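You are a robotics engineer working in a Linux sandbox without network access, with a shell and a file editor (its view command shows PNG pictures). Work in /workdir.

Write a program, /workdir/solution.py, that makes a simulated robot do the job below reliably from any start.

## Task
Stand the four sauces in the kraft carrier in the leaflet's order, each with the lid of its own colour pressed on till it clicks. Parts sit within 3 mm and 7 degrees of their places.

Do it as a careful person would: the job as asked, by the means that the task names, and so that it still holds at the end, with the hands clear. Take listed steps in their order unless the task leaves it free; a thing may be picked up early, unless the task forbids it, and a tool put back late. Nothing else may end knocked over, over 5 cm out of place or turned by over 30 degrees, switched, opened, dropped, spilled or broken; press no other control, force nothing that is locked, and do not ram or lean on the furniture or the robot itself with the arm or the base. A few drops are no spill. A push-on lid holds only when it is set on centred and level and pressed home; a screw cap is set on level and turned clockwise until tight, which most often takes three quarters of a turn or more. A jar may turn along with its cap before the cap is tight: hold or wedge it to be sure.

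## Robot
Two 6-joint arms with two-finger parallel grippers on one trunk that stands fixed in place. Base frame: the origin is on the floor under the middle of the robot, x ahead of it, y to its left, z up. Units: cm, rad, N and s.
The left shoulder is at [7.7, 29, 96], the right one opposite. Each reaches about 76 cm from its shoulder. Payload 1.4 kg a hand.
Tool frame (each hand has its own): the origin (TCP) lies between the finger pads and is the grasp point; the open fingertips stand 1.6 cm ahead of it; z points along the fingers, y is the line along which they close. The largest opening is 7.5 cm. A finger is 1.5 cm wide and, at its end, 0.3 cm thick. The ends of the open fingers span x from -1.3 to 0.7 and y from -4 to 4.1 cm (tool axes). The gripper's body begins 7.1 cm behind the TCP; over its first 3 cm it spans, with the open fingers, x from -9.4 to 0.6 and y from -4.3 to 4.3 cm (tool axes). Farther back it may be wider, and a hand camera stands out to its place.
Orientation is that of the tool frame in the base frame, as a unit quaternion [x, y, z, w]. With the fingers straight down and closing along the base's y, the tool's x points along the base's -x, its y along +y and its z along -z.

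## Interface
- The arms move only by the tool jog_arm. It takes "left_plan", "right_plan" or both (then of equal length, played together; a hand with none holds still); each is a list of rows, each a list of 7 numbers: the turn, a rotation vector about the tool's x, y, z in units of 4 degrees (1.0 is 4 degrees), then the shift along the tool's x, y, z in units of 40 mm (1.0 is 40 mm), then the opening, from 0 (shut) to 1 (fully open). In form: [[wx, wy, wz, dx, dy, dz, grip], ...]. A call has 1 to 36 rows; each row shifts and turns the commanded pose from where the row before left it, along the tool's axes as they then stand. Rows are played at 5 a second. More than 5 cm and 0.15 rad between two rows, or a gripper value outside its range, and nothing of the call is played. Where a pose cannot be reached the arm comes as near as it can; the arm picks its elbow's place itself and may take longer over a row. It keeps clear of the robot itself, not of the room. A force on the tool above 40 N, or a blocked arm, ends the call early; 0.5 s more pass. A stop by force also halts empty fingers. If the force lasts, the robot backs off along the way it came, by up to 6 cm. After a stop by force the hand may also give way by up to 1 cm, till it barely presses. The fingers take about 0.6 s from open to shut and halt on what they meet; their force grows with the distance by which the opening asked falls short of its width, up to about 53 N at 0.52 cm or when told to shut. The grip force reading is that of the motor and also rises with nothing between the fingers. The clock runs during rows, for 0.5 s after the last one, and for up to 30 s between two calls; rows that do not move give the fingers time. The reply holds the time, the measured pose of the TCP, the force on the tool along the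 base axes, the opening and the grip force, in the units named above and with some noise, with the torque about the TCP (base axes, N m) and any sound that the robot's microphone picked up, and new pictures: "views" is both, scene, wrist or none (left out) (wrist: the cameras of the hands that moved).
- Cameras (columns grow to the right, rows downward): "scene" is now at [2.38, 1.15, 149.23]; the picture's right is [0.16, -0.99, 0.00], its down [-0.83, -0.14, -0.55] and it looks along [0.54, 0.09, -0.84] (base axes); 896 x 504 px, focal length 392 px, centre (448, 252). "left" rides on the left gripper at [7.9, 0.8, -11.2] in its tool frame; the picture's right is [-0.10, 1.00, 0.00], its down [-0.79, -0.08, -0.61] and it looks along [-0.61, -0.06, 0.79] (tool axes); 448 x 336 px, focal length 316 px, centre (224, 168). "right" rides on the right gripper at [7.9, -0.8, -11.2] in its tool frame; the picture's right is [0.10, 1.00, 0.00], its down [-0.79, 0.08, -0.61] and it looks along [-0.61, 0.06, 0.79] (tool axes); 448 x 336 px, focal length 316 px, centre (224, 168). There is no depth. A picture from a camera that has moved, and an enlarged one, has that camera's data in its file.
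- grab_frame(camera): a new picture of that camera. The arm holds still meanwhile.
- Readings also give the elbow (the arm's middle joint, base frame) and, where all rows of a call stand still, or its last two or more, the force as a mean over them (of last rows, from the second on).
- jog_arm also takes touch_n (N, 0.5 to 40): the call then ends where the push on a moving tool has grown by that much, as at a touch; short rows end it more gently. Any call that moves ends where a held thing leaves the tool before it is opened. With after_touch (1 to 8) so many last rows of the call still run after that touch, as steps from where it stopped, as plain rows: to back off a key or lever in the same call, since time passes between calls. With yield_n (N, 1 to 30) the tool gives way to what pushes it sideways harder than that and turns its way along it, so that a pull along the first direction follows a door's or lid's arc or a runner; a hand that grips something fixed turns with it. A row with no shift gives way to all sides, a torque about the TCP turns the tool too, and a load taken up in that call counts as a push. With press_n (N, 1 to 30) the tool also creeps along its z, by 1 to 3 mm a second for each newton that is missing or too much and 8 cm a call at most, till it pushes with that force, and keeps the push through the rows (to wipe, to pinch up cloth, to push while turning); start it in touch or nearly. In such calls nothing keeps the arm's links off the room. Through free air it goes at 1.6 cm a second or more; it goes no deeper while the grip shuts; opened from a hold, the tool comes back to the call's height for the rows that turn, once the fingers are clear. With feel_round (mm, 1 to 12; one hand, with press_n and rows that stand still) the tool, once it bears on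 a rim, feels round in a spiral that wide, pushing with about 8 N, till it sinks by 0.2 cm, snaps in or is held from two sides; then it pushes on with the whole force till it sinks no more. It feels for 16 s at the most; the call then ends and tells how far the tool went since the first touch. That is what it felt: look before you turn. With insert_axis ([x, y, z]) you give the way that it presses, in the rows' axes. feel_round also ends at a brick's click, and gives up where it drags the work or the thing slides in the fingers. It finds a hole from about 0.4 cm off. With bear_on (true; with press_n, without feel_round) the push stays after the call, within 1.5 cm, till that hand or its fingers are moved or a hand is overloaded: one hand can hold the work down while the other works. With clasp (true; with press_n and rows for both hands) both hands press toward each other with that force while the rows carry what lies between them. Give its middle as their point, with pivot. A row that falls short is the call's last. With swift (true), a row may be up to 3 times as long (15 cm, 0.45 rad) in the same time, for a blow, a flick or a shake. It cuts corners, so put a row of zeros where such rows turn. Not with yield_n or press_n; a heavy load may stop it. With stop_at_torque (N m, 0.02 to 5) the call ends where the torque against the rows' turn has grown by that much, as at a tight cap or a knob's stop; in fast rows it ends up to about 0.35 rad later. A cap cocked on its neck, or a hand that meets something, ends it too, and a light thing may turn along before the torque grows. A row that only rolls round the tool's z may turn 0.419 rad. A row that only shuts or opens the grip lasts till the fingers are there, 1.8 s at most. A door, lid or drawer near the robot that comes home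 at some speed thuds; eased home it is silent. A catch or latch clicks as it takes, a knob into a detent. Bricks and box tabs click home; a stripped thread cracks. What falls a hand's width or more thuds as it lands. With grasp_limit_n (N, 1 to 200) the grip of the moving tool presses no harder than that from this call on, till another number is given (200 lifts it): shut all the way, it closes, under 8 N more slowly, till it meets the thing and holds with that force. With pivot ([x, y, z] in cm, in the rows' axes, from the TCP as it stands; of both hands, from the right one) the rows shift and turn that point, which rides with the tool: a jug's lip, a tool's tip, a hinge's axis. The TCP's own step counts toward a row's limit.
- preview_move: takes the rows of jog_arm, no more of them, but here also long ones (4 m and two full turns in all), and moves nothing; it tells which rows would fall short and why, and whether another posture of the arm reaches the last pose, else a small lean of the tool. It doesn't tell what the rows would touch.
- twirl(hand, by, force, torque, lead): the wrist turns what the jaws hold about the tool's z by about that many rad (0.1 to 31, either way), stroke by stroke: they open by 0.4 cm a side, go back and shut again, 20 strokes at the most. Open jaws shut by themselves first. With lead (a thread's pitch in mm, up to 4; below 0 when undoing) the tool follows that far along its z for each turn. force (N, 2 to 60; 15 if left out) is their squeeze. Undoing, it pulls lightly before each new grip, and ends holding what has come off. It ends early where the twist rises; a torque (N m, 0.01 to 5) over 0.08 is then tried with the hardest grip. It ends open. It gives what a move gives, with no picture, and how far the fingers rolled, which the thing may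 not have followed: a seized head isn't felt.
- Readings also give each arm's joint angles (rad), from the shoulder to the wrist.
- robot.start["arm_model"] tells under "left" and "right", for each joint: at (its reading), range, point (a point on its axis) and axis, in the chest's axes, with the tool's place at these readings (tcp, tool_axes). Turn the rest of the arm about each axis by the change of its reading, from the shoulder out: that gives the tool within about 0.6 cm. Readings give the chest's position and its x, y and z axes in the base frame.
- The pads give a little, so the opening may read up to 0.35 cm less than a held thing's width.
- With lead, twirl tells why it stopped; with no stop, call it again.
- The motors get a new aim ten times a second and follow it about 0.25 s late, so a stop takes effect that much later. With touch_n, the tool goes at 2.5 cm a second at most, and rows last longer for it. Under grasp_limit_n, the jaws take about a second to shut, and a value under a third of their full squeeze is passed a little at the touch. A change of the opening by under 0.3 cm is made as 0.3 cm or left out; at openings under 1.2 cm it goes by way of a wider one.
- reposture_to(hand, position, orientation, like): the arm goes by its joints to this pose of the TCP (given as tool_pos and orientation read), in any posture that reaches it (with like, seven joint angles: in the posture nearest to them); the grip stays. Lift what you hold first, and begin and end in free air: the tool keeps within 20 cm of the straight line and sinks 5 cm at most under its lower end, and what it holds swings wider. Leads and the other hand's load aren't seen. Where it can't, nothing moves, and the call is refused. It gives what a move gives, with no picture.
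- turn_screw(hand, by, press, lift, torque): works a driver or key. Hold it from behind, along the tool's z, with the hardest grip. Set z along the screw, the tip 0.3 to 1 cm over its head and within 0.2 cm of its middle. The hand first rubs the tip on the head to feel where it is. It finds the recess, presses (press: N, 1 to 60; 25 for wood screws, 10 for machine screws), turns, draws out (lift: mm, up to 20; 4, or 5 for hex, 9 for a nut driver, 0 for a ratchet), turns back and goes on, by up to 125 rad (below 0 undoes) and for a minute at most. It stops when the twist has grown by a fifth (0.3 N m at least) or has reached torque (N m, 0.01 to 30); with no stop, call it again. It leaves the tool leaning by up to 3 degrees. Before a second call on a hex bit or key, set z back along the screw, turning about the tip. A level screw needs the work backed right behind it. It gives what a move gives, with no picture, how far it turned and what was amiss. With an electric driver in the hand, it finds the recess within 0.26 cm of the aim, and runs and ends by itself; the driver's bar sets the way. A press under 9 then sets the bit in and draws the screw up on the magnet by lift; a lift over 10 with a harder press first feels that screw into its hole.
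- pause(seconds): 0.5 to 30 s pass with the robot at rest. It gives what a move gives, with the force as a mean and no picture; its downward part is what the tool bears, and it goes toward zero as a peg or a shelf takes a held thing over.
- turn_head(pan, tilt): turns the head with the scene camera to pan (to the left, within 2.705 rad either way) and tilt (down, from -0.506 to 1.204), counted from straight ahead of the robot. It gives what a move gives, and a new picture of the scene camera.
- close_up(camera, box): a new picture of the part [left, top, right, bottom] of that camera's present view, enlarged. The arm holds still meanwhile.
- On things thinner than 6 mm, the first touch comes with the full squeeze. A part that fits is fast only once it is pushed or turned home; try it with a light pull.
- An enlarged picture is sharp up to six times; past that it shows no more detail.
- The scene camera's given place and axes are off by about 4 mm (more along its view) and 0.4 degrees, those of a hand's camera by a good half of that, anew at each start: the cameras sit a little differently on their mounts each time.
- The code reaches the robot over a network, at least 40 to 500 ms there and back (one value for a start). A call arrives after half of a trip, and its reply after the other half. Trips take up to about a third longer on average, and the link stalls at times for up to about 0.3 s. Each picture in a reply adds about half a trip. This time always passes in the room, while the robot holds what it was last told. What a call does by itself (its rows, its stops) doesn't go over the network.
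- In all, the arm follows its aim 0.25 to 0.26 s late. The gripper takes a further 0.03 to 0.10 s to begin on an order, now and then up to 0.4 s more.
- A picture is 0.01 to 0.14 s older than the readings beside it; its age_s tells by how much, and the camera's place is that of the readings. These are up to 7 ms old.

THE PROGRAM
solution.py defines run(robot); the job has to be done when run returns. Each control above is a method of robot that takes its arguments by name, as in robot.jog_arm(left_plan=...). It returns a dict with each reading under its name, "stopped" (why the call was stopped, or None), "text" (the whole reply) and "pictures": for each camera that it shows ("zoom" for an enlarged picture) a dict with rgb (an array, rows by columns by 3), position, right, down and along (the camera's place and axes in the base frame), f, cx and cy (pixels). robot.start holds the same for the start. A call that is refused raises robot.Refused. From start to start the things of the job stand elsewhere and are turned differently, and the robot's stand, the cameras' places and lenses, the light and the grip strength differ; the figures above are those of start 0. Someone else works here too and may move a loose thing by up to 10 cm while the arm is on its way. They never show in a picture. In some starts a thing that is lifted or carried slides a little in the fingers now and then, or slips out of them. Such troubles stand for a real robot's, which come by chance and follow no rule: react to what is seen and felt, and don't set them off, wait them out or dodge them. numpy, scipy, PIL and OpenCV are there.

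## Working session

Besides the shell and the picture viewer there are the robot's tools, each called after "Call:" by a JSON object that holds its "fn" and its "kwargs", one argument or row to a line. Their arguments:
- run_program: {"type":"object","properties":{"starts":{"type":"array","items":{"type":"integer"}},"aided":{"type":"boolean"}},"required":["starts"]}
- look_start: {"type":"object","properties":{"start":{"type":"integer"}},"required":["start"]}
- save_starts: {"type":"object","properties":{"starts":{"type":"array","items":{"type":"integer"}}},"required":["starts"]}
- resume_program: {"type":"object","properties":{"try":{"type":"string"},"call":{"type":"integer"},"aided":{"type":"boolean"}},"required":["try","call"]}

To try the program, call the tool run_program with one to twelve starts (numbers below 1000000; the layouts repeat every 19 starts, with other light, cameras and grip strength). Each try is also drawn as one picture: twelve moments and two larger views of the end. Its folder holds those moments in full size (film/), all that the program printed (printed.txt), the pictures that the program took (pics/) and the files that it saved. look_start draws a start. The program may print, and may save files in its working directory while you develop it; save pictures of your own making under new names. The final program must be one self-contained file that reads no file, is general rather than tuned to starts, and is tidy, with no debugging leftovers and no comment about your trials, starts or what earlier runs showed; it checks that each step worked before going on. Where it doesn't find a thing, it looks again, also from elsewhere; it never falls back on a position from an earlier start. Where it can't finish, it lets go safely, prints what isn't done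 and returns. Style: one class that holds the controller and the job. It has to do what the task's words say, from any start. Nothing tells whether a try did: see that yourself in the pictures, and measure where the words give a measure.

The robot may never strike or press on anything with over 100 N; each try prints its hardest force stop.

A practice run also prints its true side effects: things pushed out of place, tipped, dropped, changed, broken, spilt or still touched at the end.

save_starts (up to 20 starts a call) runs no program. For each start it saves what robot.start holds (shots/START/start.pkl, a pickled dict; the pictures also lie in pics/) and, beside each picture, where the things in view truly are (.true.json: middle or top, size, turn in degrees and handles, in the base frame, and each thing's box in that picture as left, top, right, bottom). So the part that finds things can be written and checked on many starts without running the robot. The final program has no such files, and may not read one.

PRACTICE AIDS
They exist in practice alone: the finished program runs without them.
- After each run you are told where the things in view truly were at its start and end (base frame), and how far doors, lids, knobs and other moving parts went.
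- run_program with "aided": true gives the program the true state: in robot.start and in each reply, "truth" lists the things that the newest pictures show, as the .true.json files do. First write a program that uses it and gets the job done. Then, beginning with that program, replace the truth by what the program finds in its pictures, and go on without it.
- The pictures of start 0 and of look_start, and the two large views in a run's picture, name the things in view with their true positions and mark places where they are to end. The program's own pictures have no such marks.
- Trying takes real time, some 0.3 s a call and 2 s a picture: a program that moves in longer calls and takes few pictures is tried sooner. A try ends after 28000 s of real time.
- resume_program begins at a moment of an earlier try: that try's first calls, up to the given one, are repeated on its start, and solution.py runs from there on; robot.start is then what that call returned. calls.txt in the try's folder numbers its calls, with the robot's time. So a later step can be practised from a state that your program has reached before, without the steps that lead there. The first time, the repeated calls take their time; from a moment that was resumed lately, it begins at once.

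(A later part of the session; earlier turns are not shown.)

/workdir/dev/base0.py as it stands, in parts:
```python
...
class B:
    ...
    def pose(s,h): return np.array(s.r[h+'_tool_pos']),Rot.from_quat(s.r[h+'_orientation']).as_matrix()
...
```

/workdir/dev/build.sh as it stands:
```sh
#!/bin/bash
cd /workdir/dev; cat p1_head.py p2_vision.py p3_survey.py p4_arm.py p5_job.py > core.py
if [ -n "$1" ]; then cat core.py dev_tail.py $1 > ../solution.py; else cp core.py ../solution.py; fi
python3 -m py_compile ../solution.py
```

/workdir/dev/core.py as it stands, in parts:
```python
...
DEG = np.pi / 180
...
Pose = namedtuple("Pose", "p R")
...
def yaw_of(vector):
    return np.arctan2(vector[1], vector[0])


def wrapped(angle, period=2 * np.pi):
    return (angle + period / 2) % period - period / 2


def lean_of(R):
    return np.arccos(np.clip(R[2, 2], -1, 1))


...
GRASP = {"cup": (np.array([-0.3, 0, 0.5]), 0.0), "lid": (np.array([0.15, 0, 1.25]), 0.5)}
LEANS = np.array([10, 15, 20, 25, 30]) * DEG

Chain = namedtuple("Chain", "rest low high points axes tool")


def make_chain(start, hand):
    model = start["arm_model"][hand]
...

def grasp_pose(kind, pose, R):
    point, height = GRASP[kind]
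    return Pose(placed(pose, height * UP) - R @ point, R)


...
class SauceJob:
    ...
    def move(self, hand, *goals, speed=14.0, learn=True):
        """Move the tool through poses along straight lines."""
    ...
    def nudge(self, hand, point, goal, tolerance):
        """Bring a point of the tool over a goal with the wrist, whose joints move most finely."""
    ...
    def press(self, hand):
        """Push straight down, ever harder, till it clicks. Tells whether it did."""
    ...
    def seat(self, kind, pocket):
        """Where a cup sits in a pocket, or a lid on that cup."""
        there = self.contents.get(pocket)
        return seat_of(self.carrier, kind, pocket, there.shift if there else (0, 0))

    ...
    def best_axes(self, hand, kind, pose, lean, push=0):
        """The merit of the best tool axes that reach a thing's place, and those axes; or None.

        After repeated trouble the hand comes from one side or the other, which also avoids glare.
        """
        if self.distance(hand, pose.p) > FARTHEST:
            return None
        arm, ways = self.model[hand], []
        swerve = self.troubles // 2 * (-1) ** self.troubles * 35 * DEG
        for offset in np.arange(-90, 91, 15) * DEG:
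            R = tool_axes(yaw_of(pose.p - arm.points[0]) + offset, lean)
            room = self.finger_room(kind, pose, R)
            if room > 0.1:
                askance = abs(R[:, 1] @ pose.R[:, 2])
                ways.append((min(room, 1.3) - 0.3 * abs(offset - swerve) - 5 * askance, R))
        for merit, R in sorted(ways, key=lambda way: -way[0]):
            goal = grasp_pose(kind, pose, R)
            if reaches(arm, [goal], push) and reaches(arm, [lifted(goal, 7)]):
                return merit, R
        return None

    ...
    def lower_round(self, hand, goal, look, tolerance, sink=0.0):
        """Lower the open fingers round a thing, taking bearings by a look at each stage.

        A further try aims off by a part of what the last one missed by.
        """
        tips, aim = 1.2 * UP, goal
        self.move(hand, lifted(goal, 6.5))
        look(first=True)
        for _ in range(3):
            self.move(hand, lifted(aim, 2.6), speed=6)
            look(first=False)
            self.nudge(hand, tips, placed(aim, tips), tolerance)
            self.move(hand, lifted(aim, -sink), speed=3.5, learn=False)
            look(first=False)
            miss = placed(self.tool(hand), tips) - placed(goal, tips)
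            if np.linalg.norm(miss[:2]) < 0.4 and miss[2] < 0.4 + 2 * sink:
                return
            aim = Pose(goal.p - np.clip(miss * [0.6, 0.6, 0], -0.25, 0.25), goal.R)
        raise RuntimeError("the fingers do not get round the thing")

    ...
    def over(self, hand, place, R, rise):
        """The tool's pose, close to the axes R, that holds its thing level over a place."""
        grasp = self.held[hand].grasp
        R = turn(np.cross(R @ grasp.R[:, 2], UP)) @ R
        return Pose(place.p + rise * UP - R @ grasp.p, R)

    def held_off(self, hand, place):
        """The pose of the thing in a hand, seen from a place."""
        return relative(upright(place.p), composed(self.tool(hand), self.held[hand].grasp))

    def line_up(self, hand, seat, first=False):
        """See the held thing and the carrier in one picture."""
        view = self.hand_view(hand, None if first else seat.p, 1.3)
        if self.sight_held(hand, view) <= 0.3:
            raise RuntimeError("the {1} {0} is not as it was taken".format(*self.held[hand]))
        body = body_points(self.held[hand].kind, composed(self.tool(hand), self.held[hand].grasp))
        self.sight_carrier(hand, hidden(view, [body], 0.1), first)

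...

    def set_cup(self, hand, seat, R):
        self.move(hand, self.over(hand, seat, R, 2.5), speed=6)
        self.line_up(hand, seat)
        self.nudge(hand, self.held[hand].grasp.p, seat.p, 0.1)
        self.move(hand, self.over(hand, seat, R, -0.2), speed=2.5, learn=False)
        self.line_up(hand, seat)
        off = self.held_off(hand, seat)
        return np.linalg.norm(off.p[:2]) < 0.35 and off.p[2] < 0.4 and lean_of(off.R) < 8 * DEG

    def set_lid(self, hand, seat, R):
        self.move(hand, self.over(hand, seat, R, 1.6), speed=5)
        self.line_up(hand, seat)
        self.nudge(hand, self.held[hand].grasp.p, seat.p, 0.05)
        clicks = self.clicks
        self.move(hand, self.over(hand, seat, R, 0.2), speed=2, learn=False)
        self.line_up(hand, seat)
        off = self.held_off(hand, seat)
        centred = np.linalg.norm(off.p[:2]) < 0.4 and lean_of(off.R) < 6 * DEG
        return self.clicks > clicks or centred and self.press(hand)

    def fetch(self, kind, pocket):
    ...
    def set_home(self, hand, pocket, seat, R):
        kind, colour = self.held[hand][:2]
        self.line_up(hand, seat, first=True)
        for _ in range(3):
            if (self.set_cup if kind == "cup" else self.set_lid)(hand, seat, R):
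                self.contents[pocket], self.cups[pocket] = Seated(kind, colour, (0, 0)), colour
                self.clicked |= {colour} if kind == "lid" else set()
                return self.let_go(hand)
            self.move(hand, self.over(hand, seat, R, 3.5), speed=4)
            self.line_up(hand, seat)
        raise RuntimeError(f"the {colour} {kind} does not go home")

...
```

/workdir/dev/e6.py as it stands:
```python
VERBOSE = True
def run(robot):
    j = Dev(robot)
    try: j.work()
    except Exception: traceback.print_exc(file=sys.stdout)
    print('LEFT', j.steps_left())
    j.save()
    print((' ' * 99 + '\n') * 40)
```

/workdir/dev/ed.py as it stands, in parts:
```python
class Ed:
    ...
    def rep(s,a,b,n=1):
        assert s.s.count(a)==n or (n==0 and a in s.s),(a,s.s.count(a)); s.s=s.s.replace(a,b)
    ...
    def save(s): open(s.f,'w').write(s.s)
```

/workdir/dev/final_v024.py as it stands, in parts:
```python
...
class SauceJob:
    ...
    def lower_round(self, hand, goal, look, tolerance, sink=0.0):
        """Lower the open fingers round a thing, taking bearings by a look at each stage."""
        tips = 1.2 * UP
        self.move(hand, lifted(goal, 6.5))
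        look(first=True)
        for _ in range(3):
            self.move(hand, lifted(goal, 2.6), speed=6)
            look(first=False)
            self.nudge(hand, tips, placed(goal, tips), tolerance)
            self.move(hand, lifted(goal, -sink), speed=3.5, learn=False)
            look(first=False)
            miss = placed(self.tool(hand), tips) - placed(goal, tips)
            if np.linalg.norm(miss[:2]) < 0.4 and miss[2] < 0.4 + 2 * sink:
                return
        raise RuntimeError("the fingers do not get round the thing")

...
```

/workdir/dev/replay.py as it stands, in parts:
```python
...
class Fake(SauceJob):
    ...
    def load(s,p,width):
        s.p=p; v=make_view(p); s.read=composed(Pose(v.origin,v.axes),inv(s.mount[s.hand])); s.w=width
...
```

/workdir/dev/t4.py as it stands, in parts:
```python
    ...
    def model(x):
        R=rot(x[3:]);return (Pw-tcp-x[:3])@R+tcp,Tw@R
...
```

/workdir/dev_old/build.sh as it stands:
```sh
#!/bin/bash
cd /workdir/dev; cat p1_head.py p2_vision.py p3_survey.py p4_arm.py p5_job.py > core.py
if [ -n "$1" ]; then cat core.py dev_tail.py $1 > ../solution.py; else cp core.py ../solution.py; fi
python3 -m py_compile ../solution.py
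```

View /workdir/pics/a.png

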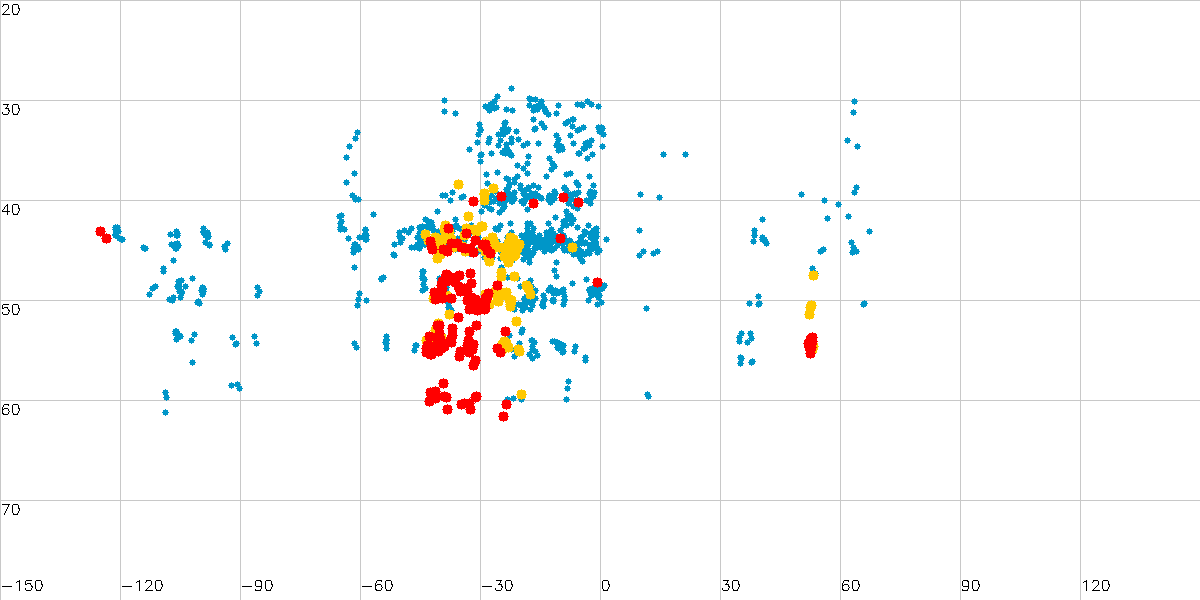

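View /workdir/start0/pics/000_scene.png

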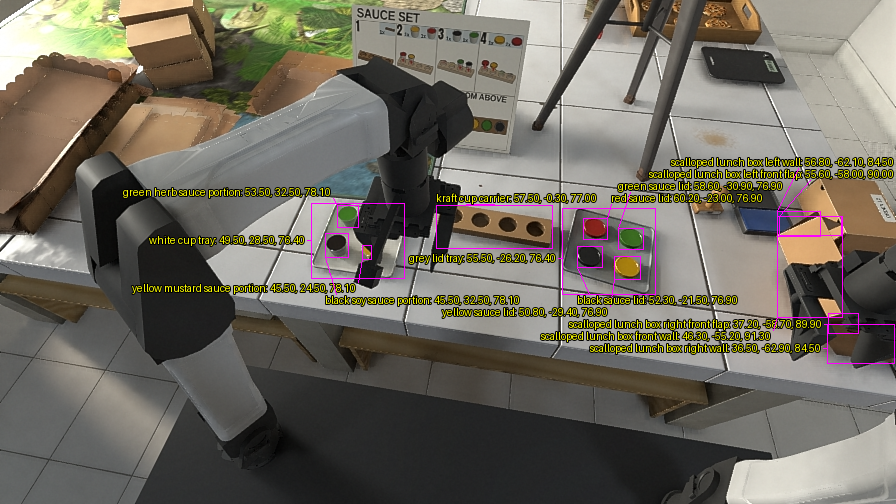

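```bash
cd /workdir/dev; cat ed.py; cat > /tmp/edit8.py <<'E'
from ed import Ed
e=Ed('/workdir/dev/p4_arm.py')
e.rep('''def grasp_pose(kind, pose, R):''','''def glare_on_sauce(R):
    """How nearly the sauce between the fingers mirrors a lamp into the hand's camera, 0 to 1."""
    return max(1 - np.linalg.norm(LAMPS * [1, 1, -1] - R @ SIGHT, axis=1).min() / (24 * DEG), 0)


def aimed_off(goal, aim, miss):
    """Where to aim after a try that has missed its goal to one side."""
    return Pose(goal.p + np.clip(aim.p - goal.p - 0.6 * miss, -0.25, 0.25) * [1, 1, 0], goal.R)


def grasp_pose(kind, pose, R):''')
e.rep('''LEANS = np.array([10, 15, 20, 25, 30]) * DEG
''','''LEANS = np.array([10, 15, 20, 25, 30]) * DEG

# The way from a hand's camera to its fingers in tool axes, and the ways to the room's lamps.
SIGHT = np.array([-0.57, 0.0, 0.82])
LAMPS = np.array([(0.67, -0.47, 0.57), (0.48, 0.67, 0.57)])
''')
e.save()
e=Ed('/workdir/dev/p5_job.py')
e.rep('''        After repeated trouble the hand comes from one side or the other, which also avoids glare.
''','''        After repeated trouble the hand comes from one side or the other.
''')
e.rep('''                askance = abs(R[:, 1] @ pose.R[:, 2])
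                ways.append((min(room, 1.3) - 0.3 * abs(offset - swerve) - 5 * askance, R))
''','''                askance, glare = abs(R[:, 1] @ pose.R[:, 2]), glare_on_sauce(R) * (kind == "cup")
                ways.append((min(room, 1.3) - 0.3 * abs(offset - swerve) - 5 * askance - glare, R))
''')
e.rep('''        """Lower the open fingers round a thing, taking bearings by a look at each stage.

        A further try aims off by a part of what the last one missed by.
        """
''','''        """Lower the open fingers round a thing, taking bearings by a look at each stage."""
''')
e.rep('''            aim = Pose(goal.p - np.clip(miss * [0.6, 0.6, 0], -0.25, 0.25), goal.R)
''','''            aim = aimed_off(goal, aim, miss)
''')
e.rep('''    def set_cup(self, hand, seat, R):
        self.move(hand, self.over(hand, seat, R, 2.5), speed=6)
        self.line_up(hand, seat)
        self.nudge(hand, self.held[hand].grasp.p, seat.p, 0.1)
        self.move(hand, self.over(hand, seat, R, -0.2), speed=2.5, learn=False)
''','''    def set_cup(self, hand, seat, aim, R):
        self.move(hand, self.over(hand, aim, R, 2.5), speed=6)
        self.line_up(hand, seat)
        self.nudge(hand, self.held[hand].grasp.p, aim.p, 0.1)
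        self.move(hand, self.over(hand, aim, R, -0.2), speed=2.5, learn=False)
''')
e.rep('''    def set_lid(self, hand, seat, R):
        self.move(hand, self.over(hand, seat, R, 1.6), speed=5)
        self.line_up(hand, seat)
        self.nudge(hand, self.held[hand].grasp.p, seat.p, 0.05)
        clicks = self.clicks
        self.move(hand, self.over(hand, seat, R, 0.2), speed=2, learn=False)
        self.line_up(hand, seat)
        off = self.held_off(hand, seat)
        centred = np.linalg.norm(off.p[:2]) < 0.4 and lean_of(off.R) < 6 * DEG
        return self.clicks > clicks or centred and self.press(hand)
''','''    def set_lid(self, hand, seat, aim, R):
        """A lid that has not slipped over the rim is pressed only if it is very well centred."""
        self.move(hand, self.over(hand, aim, R, 1.6), speed=5)
        self.line_up(hand, seat)
        self.nudge(hand, self.held[hand].grasp.p, aim.p, 0.05)
        clicks = self.clicks
        self.move(hand, self.over(hand, aim, R, 0.2), speed=2, learn=False)
        self.line_up(hand, seat)
        off = self.held_off(hand, seat)
        centred = np.linalg.norm(off.p[:2]) < (0.4 if off.p[2] < 0.6 else 0.18)
        return self.clicks > clicks or centred and lean_of(off.R) < 6 * DEG and self.press(hand)
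''')
e.rep('''        kind, colour = self.held[hand][:2]
        self.line_up(hand, seat, first=True)
        for _ in range(3):
            if (self.set_cup if kind == "cup" else self.set_lid)(hand, seat, R):
''','''        (kind, colour), aim = self.held[hand][:2], seat
        self.line_up(hand, seat, first=True)
        for _ in range(4):
            if (self.set_cup if kind == "cup" else self.set_lid)(hand, seat, aim, R):
''')
e.rep('''            self.move(hand, self.over(hand, seat, R, 3.5), speed=4)
''','''            aim = aimed_off(seat, aim, self.held_off(hand, seat).p)
            self.move(hand, self.over(hand, seat, R, 3.5), speed=4)
''')
e.save()
E
PYTHONPATH=/workdir/dev python3 /tmp/edit8.py && ./build.sh e6.py && awk 'length>100' core.py; cat t33.py; python3 - <<'E'
import pickle,numpy as np
R=pickle.load(open('/tmp/t47.pkl','rb'))
A=np.array([(r[4],np.radians(r[6]),np.radians(r[7])) for r in R])
D=np.c_[np.cos(A[:,1])*np.sin(A[:,2]),np.sin(A[:,1])*np.sin(A[:,2]),np.cos(A[:,2])]
L=np.array([(0.67, -0.47, 0.57), (0.48, 0.67, 0.57)])
d=np.degrees(np.linalg.norm(D[:,None]-L,axis=2).min(axis=1))
for lo in range(0,30,3):
    m=(d>=lo)&(d<lo+3); print(lo,m.sum(),'glare %.2f'%np.median(A[m,0]),'frac>.3 %.2f'%np.mean(A[m,0]>.3))
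E
```

```text
class Ed:
    def __init__(s,f): s.f=f; s.s=open(f).read()
    def rep(s,a,b,n=1):
        assert s.s.count(a)==n or (n==0 and a in s.s),(a,s.s.count(a)); s.s=s.s.replace(a,b)
    def between(s,a,b,new):
        i=s.s.index(a); j=s.s.index(b,i+1); s.s=s.s[:i]+new+s.s[j:]
    def save(s): open(s.f,'w').write(s.s)
from core import *
from kin import load, truth
import sys,time
from multiprocessing import Pool
class R: pass
def one(s):
    r=R(); r.start=load(s); T=truth(s); j=SauceJob(r)
    c=T['kraft cup carrier']; yaw=c['yaw']*DEG
    j.carrier=upright([*c['centre'][:2],78],yaw)
    j.trays=[upright([*t['centre'][:2],76],t['yaw']*DEG) for n,t in T.items() if 'tray' in n]
    for n,t in T.items():
        if 'sauce' in n:
            k='lid' if 'sauce lid' in n else 'cup'
            j.loose[k,n.split()[0]]=upright([*t['centre'][:2],76.4+FOOT[k]])
    v=make_view(r.start['pictures']['scene'])
    j.table_edge=spot_table_edge(v,min(placed(j.carrier, rectangle(CARRIER_HALF))[:, 0]))
    s0=j.stretch(j.carrier)
    t1=time.time(); p=s0>EASY_REACH and j.plan_slide(); t1=time.time()-t1
    if p: j.carrier=p[3][-1]
    j.carrier=upright(j.carrier.p,-np.pi/2+wrapped(yaw_of(j.carrier.R[:,0])+np.pi/2,np.pi))
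    out=[]; t0=time.time()
    for kind in ('cup','lid'):
        for k,col in enumerate(COLOURS):
            if (kind,col) not in j.loose: out.append('?'); continue
            pl=j.plan_carry(kind,j.loose[kind,col],j.seat(kind,k),HARDEST_PRESS if kind=="lid" else 0)
            if pl is None: print(s,col,kind,j.loose[kind,col].p,j.seat(kind,k).p,[(h,''.join('x' if j.best_axes(h,kind,q,l) else '.' for l in LEANS),round(j.distance(h,q.p),1)) for h in HANDS for q in (j.loose[kind,col],j.seat(kind,k))])
            out.append('--' if pl is None else pl[0][0]+'%.0f(%.1f,%.1f)'%(np.arccos(-pl[1][2,2])/DEG,min(2,j.finger_room(kind,j.loose[kind,col],pl[1])),min(2,j.finger_room(kind,j.seat(kind,k),pl[2]))))
            del j.loose[kind,col]; j.contents[k]=Seated(kind,col,(0,0))
    return f'{s} {s0:.1f} {p and (p[0],p[1].p[:2].round(1).tolist(),p[2],round(np.arccos(-p[1].R[2,2])/DEG),round(yaw_of(p[3][-1].R[:,0])/DEG))} {t1:.1f}s {j.stretch(j.carrier):.1f} '+' '.join(out)+' %.1fs'%((time.time()-t0)/8)
with Pool(8) as P: print('\n'.join(P.map(one,range(19))))
0 24 glare 0.55 frac>.3 0.88
3 64 glare 0.46 frac>.3 0.59
6 88 glare 0.42 frac>.3 0.58
9 131 glare 0.05 frac>.3 0.16
12 210 glare 0.00 frac>.3 0.01
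15 149 glare 0.00 frac>.3 0.01
18 125 glare 0.00 frac>.3 0.01
21 132 glare 0.00 frac>.3 0.01
24 133 glare 0.00 frac>.3 0.02
27 87 glare 0.00 frac>.3 0.01
```

```bash
cd /workdir/dev; sed -i 's|/ (24 \* DEG), 0)|/ (20 * DEG), 0)|' p4_arm.py; ./build.sh e6.py; cat > t48.py <<'E'
import re
src=open('t33.py').read()
src=src.replace("for kind in ('cup','lid'):","for kind in ('cup',):").replace("'%.0f(%.1f,%.1f)'%(","'%.0f(%.1f,%.1f|%s)'%(").replace("j.seat(kind,k),pl[2]))))","j.seat(kind,k),pl[2])),' '.join('%d:%d'%(round(wrapped(yaw_of(-R[:,0])-yaw_of(q.p-j.model[pl[0]].points[0]))/DEG),round(20*(1-glare_on_sauce(R)))) for R,q in ((pl[1],j.loose[kind,col]),(pl[2],j.seat(kind,k))))))")
src=src.replace("{p and (p[0],p[1].p[:2].round(1).tolist(),p[2],round(np.arccos(-p[1].R[2,2])/DEG),round(yaw_of(p[3][-1].R[:,0])/DEG))} {t1:.1f}s ","").replace("Pool(8)","Pool(2)")
exec(src)
E
OMP_NUM_THREADS=1 timeout 570 python3 t48.py
```

```text
0 65.0 51.7 ? l10(2.0,2.0|0:20 -30:20) l10(2.0,1.9|0:20 -15:20) l15(2.0,2.0|0:20 -15:20) 0.0s
1 60.0 52.1 l15(2.0,2.0|15:20 -30:20) l10(2.0,2.0|15:20 45:20) l10(2.0,1.6|0:20 45:20) l10(2.0,1.7|0:20 -60:20) 0.3s
2 58.2 51.9 l10(2.0,2.0|0:20 -30:20) l10(2.0,1.8|0:19 -30:20) l10(2.0,1.8|0:20 -30:20) l20(2.0,1.8|-75:20 -30:20) 0.1s
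3 59.2 53.2 l20(2.0,2.0|-30:20 -30:20) r10(2.0,2.0|-30:20 0:19) l15(2.0,1.4|15:20 45:20) l15(2.0,2.0|30:20 -60:20) 0.2s
4 60.5 52.7 l15(2.0,2.0|0:20 -30:20) l10(2.0,2.0|30:20 45:20) l10(2.0,1.7|0:20 45:20) l10(2.0,1.7|15:18 -60:20) 0.1s
5 70.1 52.1 l10(2.0,2.0|15:20 -15:18) l10(2.0,2.0|15:20 -15:20) l10(2.0,2.0|0:20 -15:20) l20(2.0,2.0|0:20 -15:20) 0.2s
6 63.3 52.8 l20(2.0,2.0|15:20 -30:20) l20(2.0,1.7|15:20 45:20) l20(2.0,1.3|0:20 45:20) l20(2.0,1.5|15:20 -45:20) 0.3s
7 67.9 52.2 l20(2.0,2.0|15:20 -30:20) l20(2.0,1.5|15:20 45:20) l20(2.0,1.3|0:20 -45:20) l20(2.0,1.7|0:20 -45:20) 0.1s
8 55.9 52.3 l20(2.0,2.0|-60:20 -30:20) l15(2.0,2.0|-45:20 45:20) l10(2.0,1.7|0:20 45:20) l10(2.0,1.2|0:20 45:20) 0.2s
9 57.0 52.3 l15(2.0,2.0|30:20 -30:20) r15(2.0,2.0|15:19 -15:20) l20(2.0,1.5|15:20 -45:20) l20(2.0,1.9|-45:20 -45:20) 0.3s
10 67.8 51.6 l15(2.0,2.0|15:19 -30:20) l15(2.0,2.0|-30:20 -60:20) l15(2.0,1.5|15:20 -45:20) l20(2.0,1.9|15:20 -45:20) 0.2s
11 55.5 52.3 l10(2.0,2.0|15:20 -30:20) l10(2.0,1.7|15:19 45:20) l10(2.0,1.2|0:20 45:20) l10(2.0,1.3|15:20 -45:20) 0.2s
12 64.5 52.6 ? l10(2.0,2.0|15:20 -15:18) l10(2.0,1.9|0:20 -30:20) l20(2.0,1.9|0:20 -30:20) 0.1s
13 67.8 52.4 l15(2.0,2.0|15:20 -30:20) l10(2.0,1.9|15:20 -15:20) l10(2.0,2.0|0:20 -15:20) l20(2.0,2.0|0:20 -15:20) 0.1s
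14 57.6 52.2 l10(1.3,2.0|-45:20 -30:20) l10(2.0,1.5|15:20 45:20) l10(2.0,1.8|0:20 -60:20) l10(2.0,1.4|0:20 -45:20) 0.2s
15 56.7 52.5 l20(2.0,2.0|30:20 -30:20) r10(2.0,2.0|-30:20 0:19) l20(2.0,1.4|15:20 45:20) l15(2.0,1.4|15:20 -45:20) 0.3s
16 62.0 52.6 l10(2.0,2.0|15:20 -30:20) l10(2.0,2.0|15:20 -30:20) l10(2.0,2.0|0:20 -15:20) l20(2.0,2.0|0:20 -15:20) 0.3s
17 68.5 53.6 l15(2.0,2.0|30:20 -30:20) r20(2.0,2.0|-30:20 -15:20) l20(2.0,1.7|15:20 -45:20) l25(2.0,2.0|15:20 -45:20) 0.3s
18 60.6 52.2 l10(2.0,2.0|0:20 -30:20) l10(2.0,1.5|0:19 -30:20) l10(2.0,1.6|0:20 -30:20) l20(2.0,1.6|0:20 -30:20) 0.2s
```

```bash
cd /workdir; tail -3 solution.py | head -1
```

```text
    print('LEFT', j.steps_left())
```

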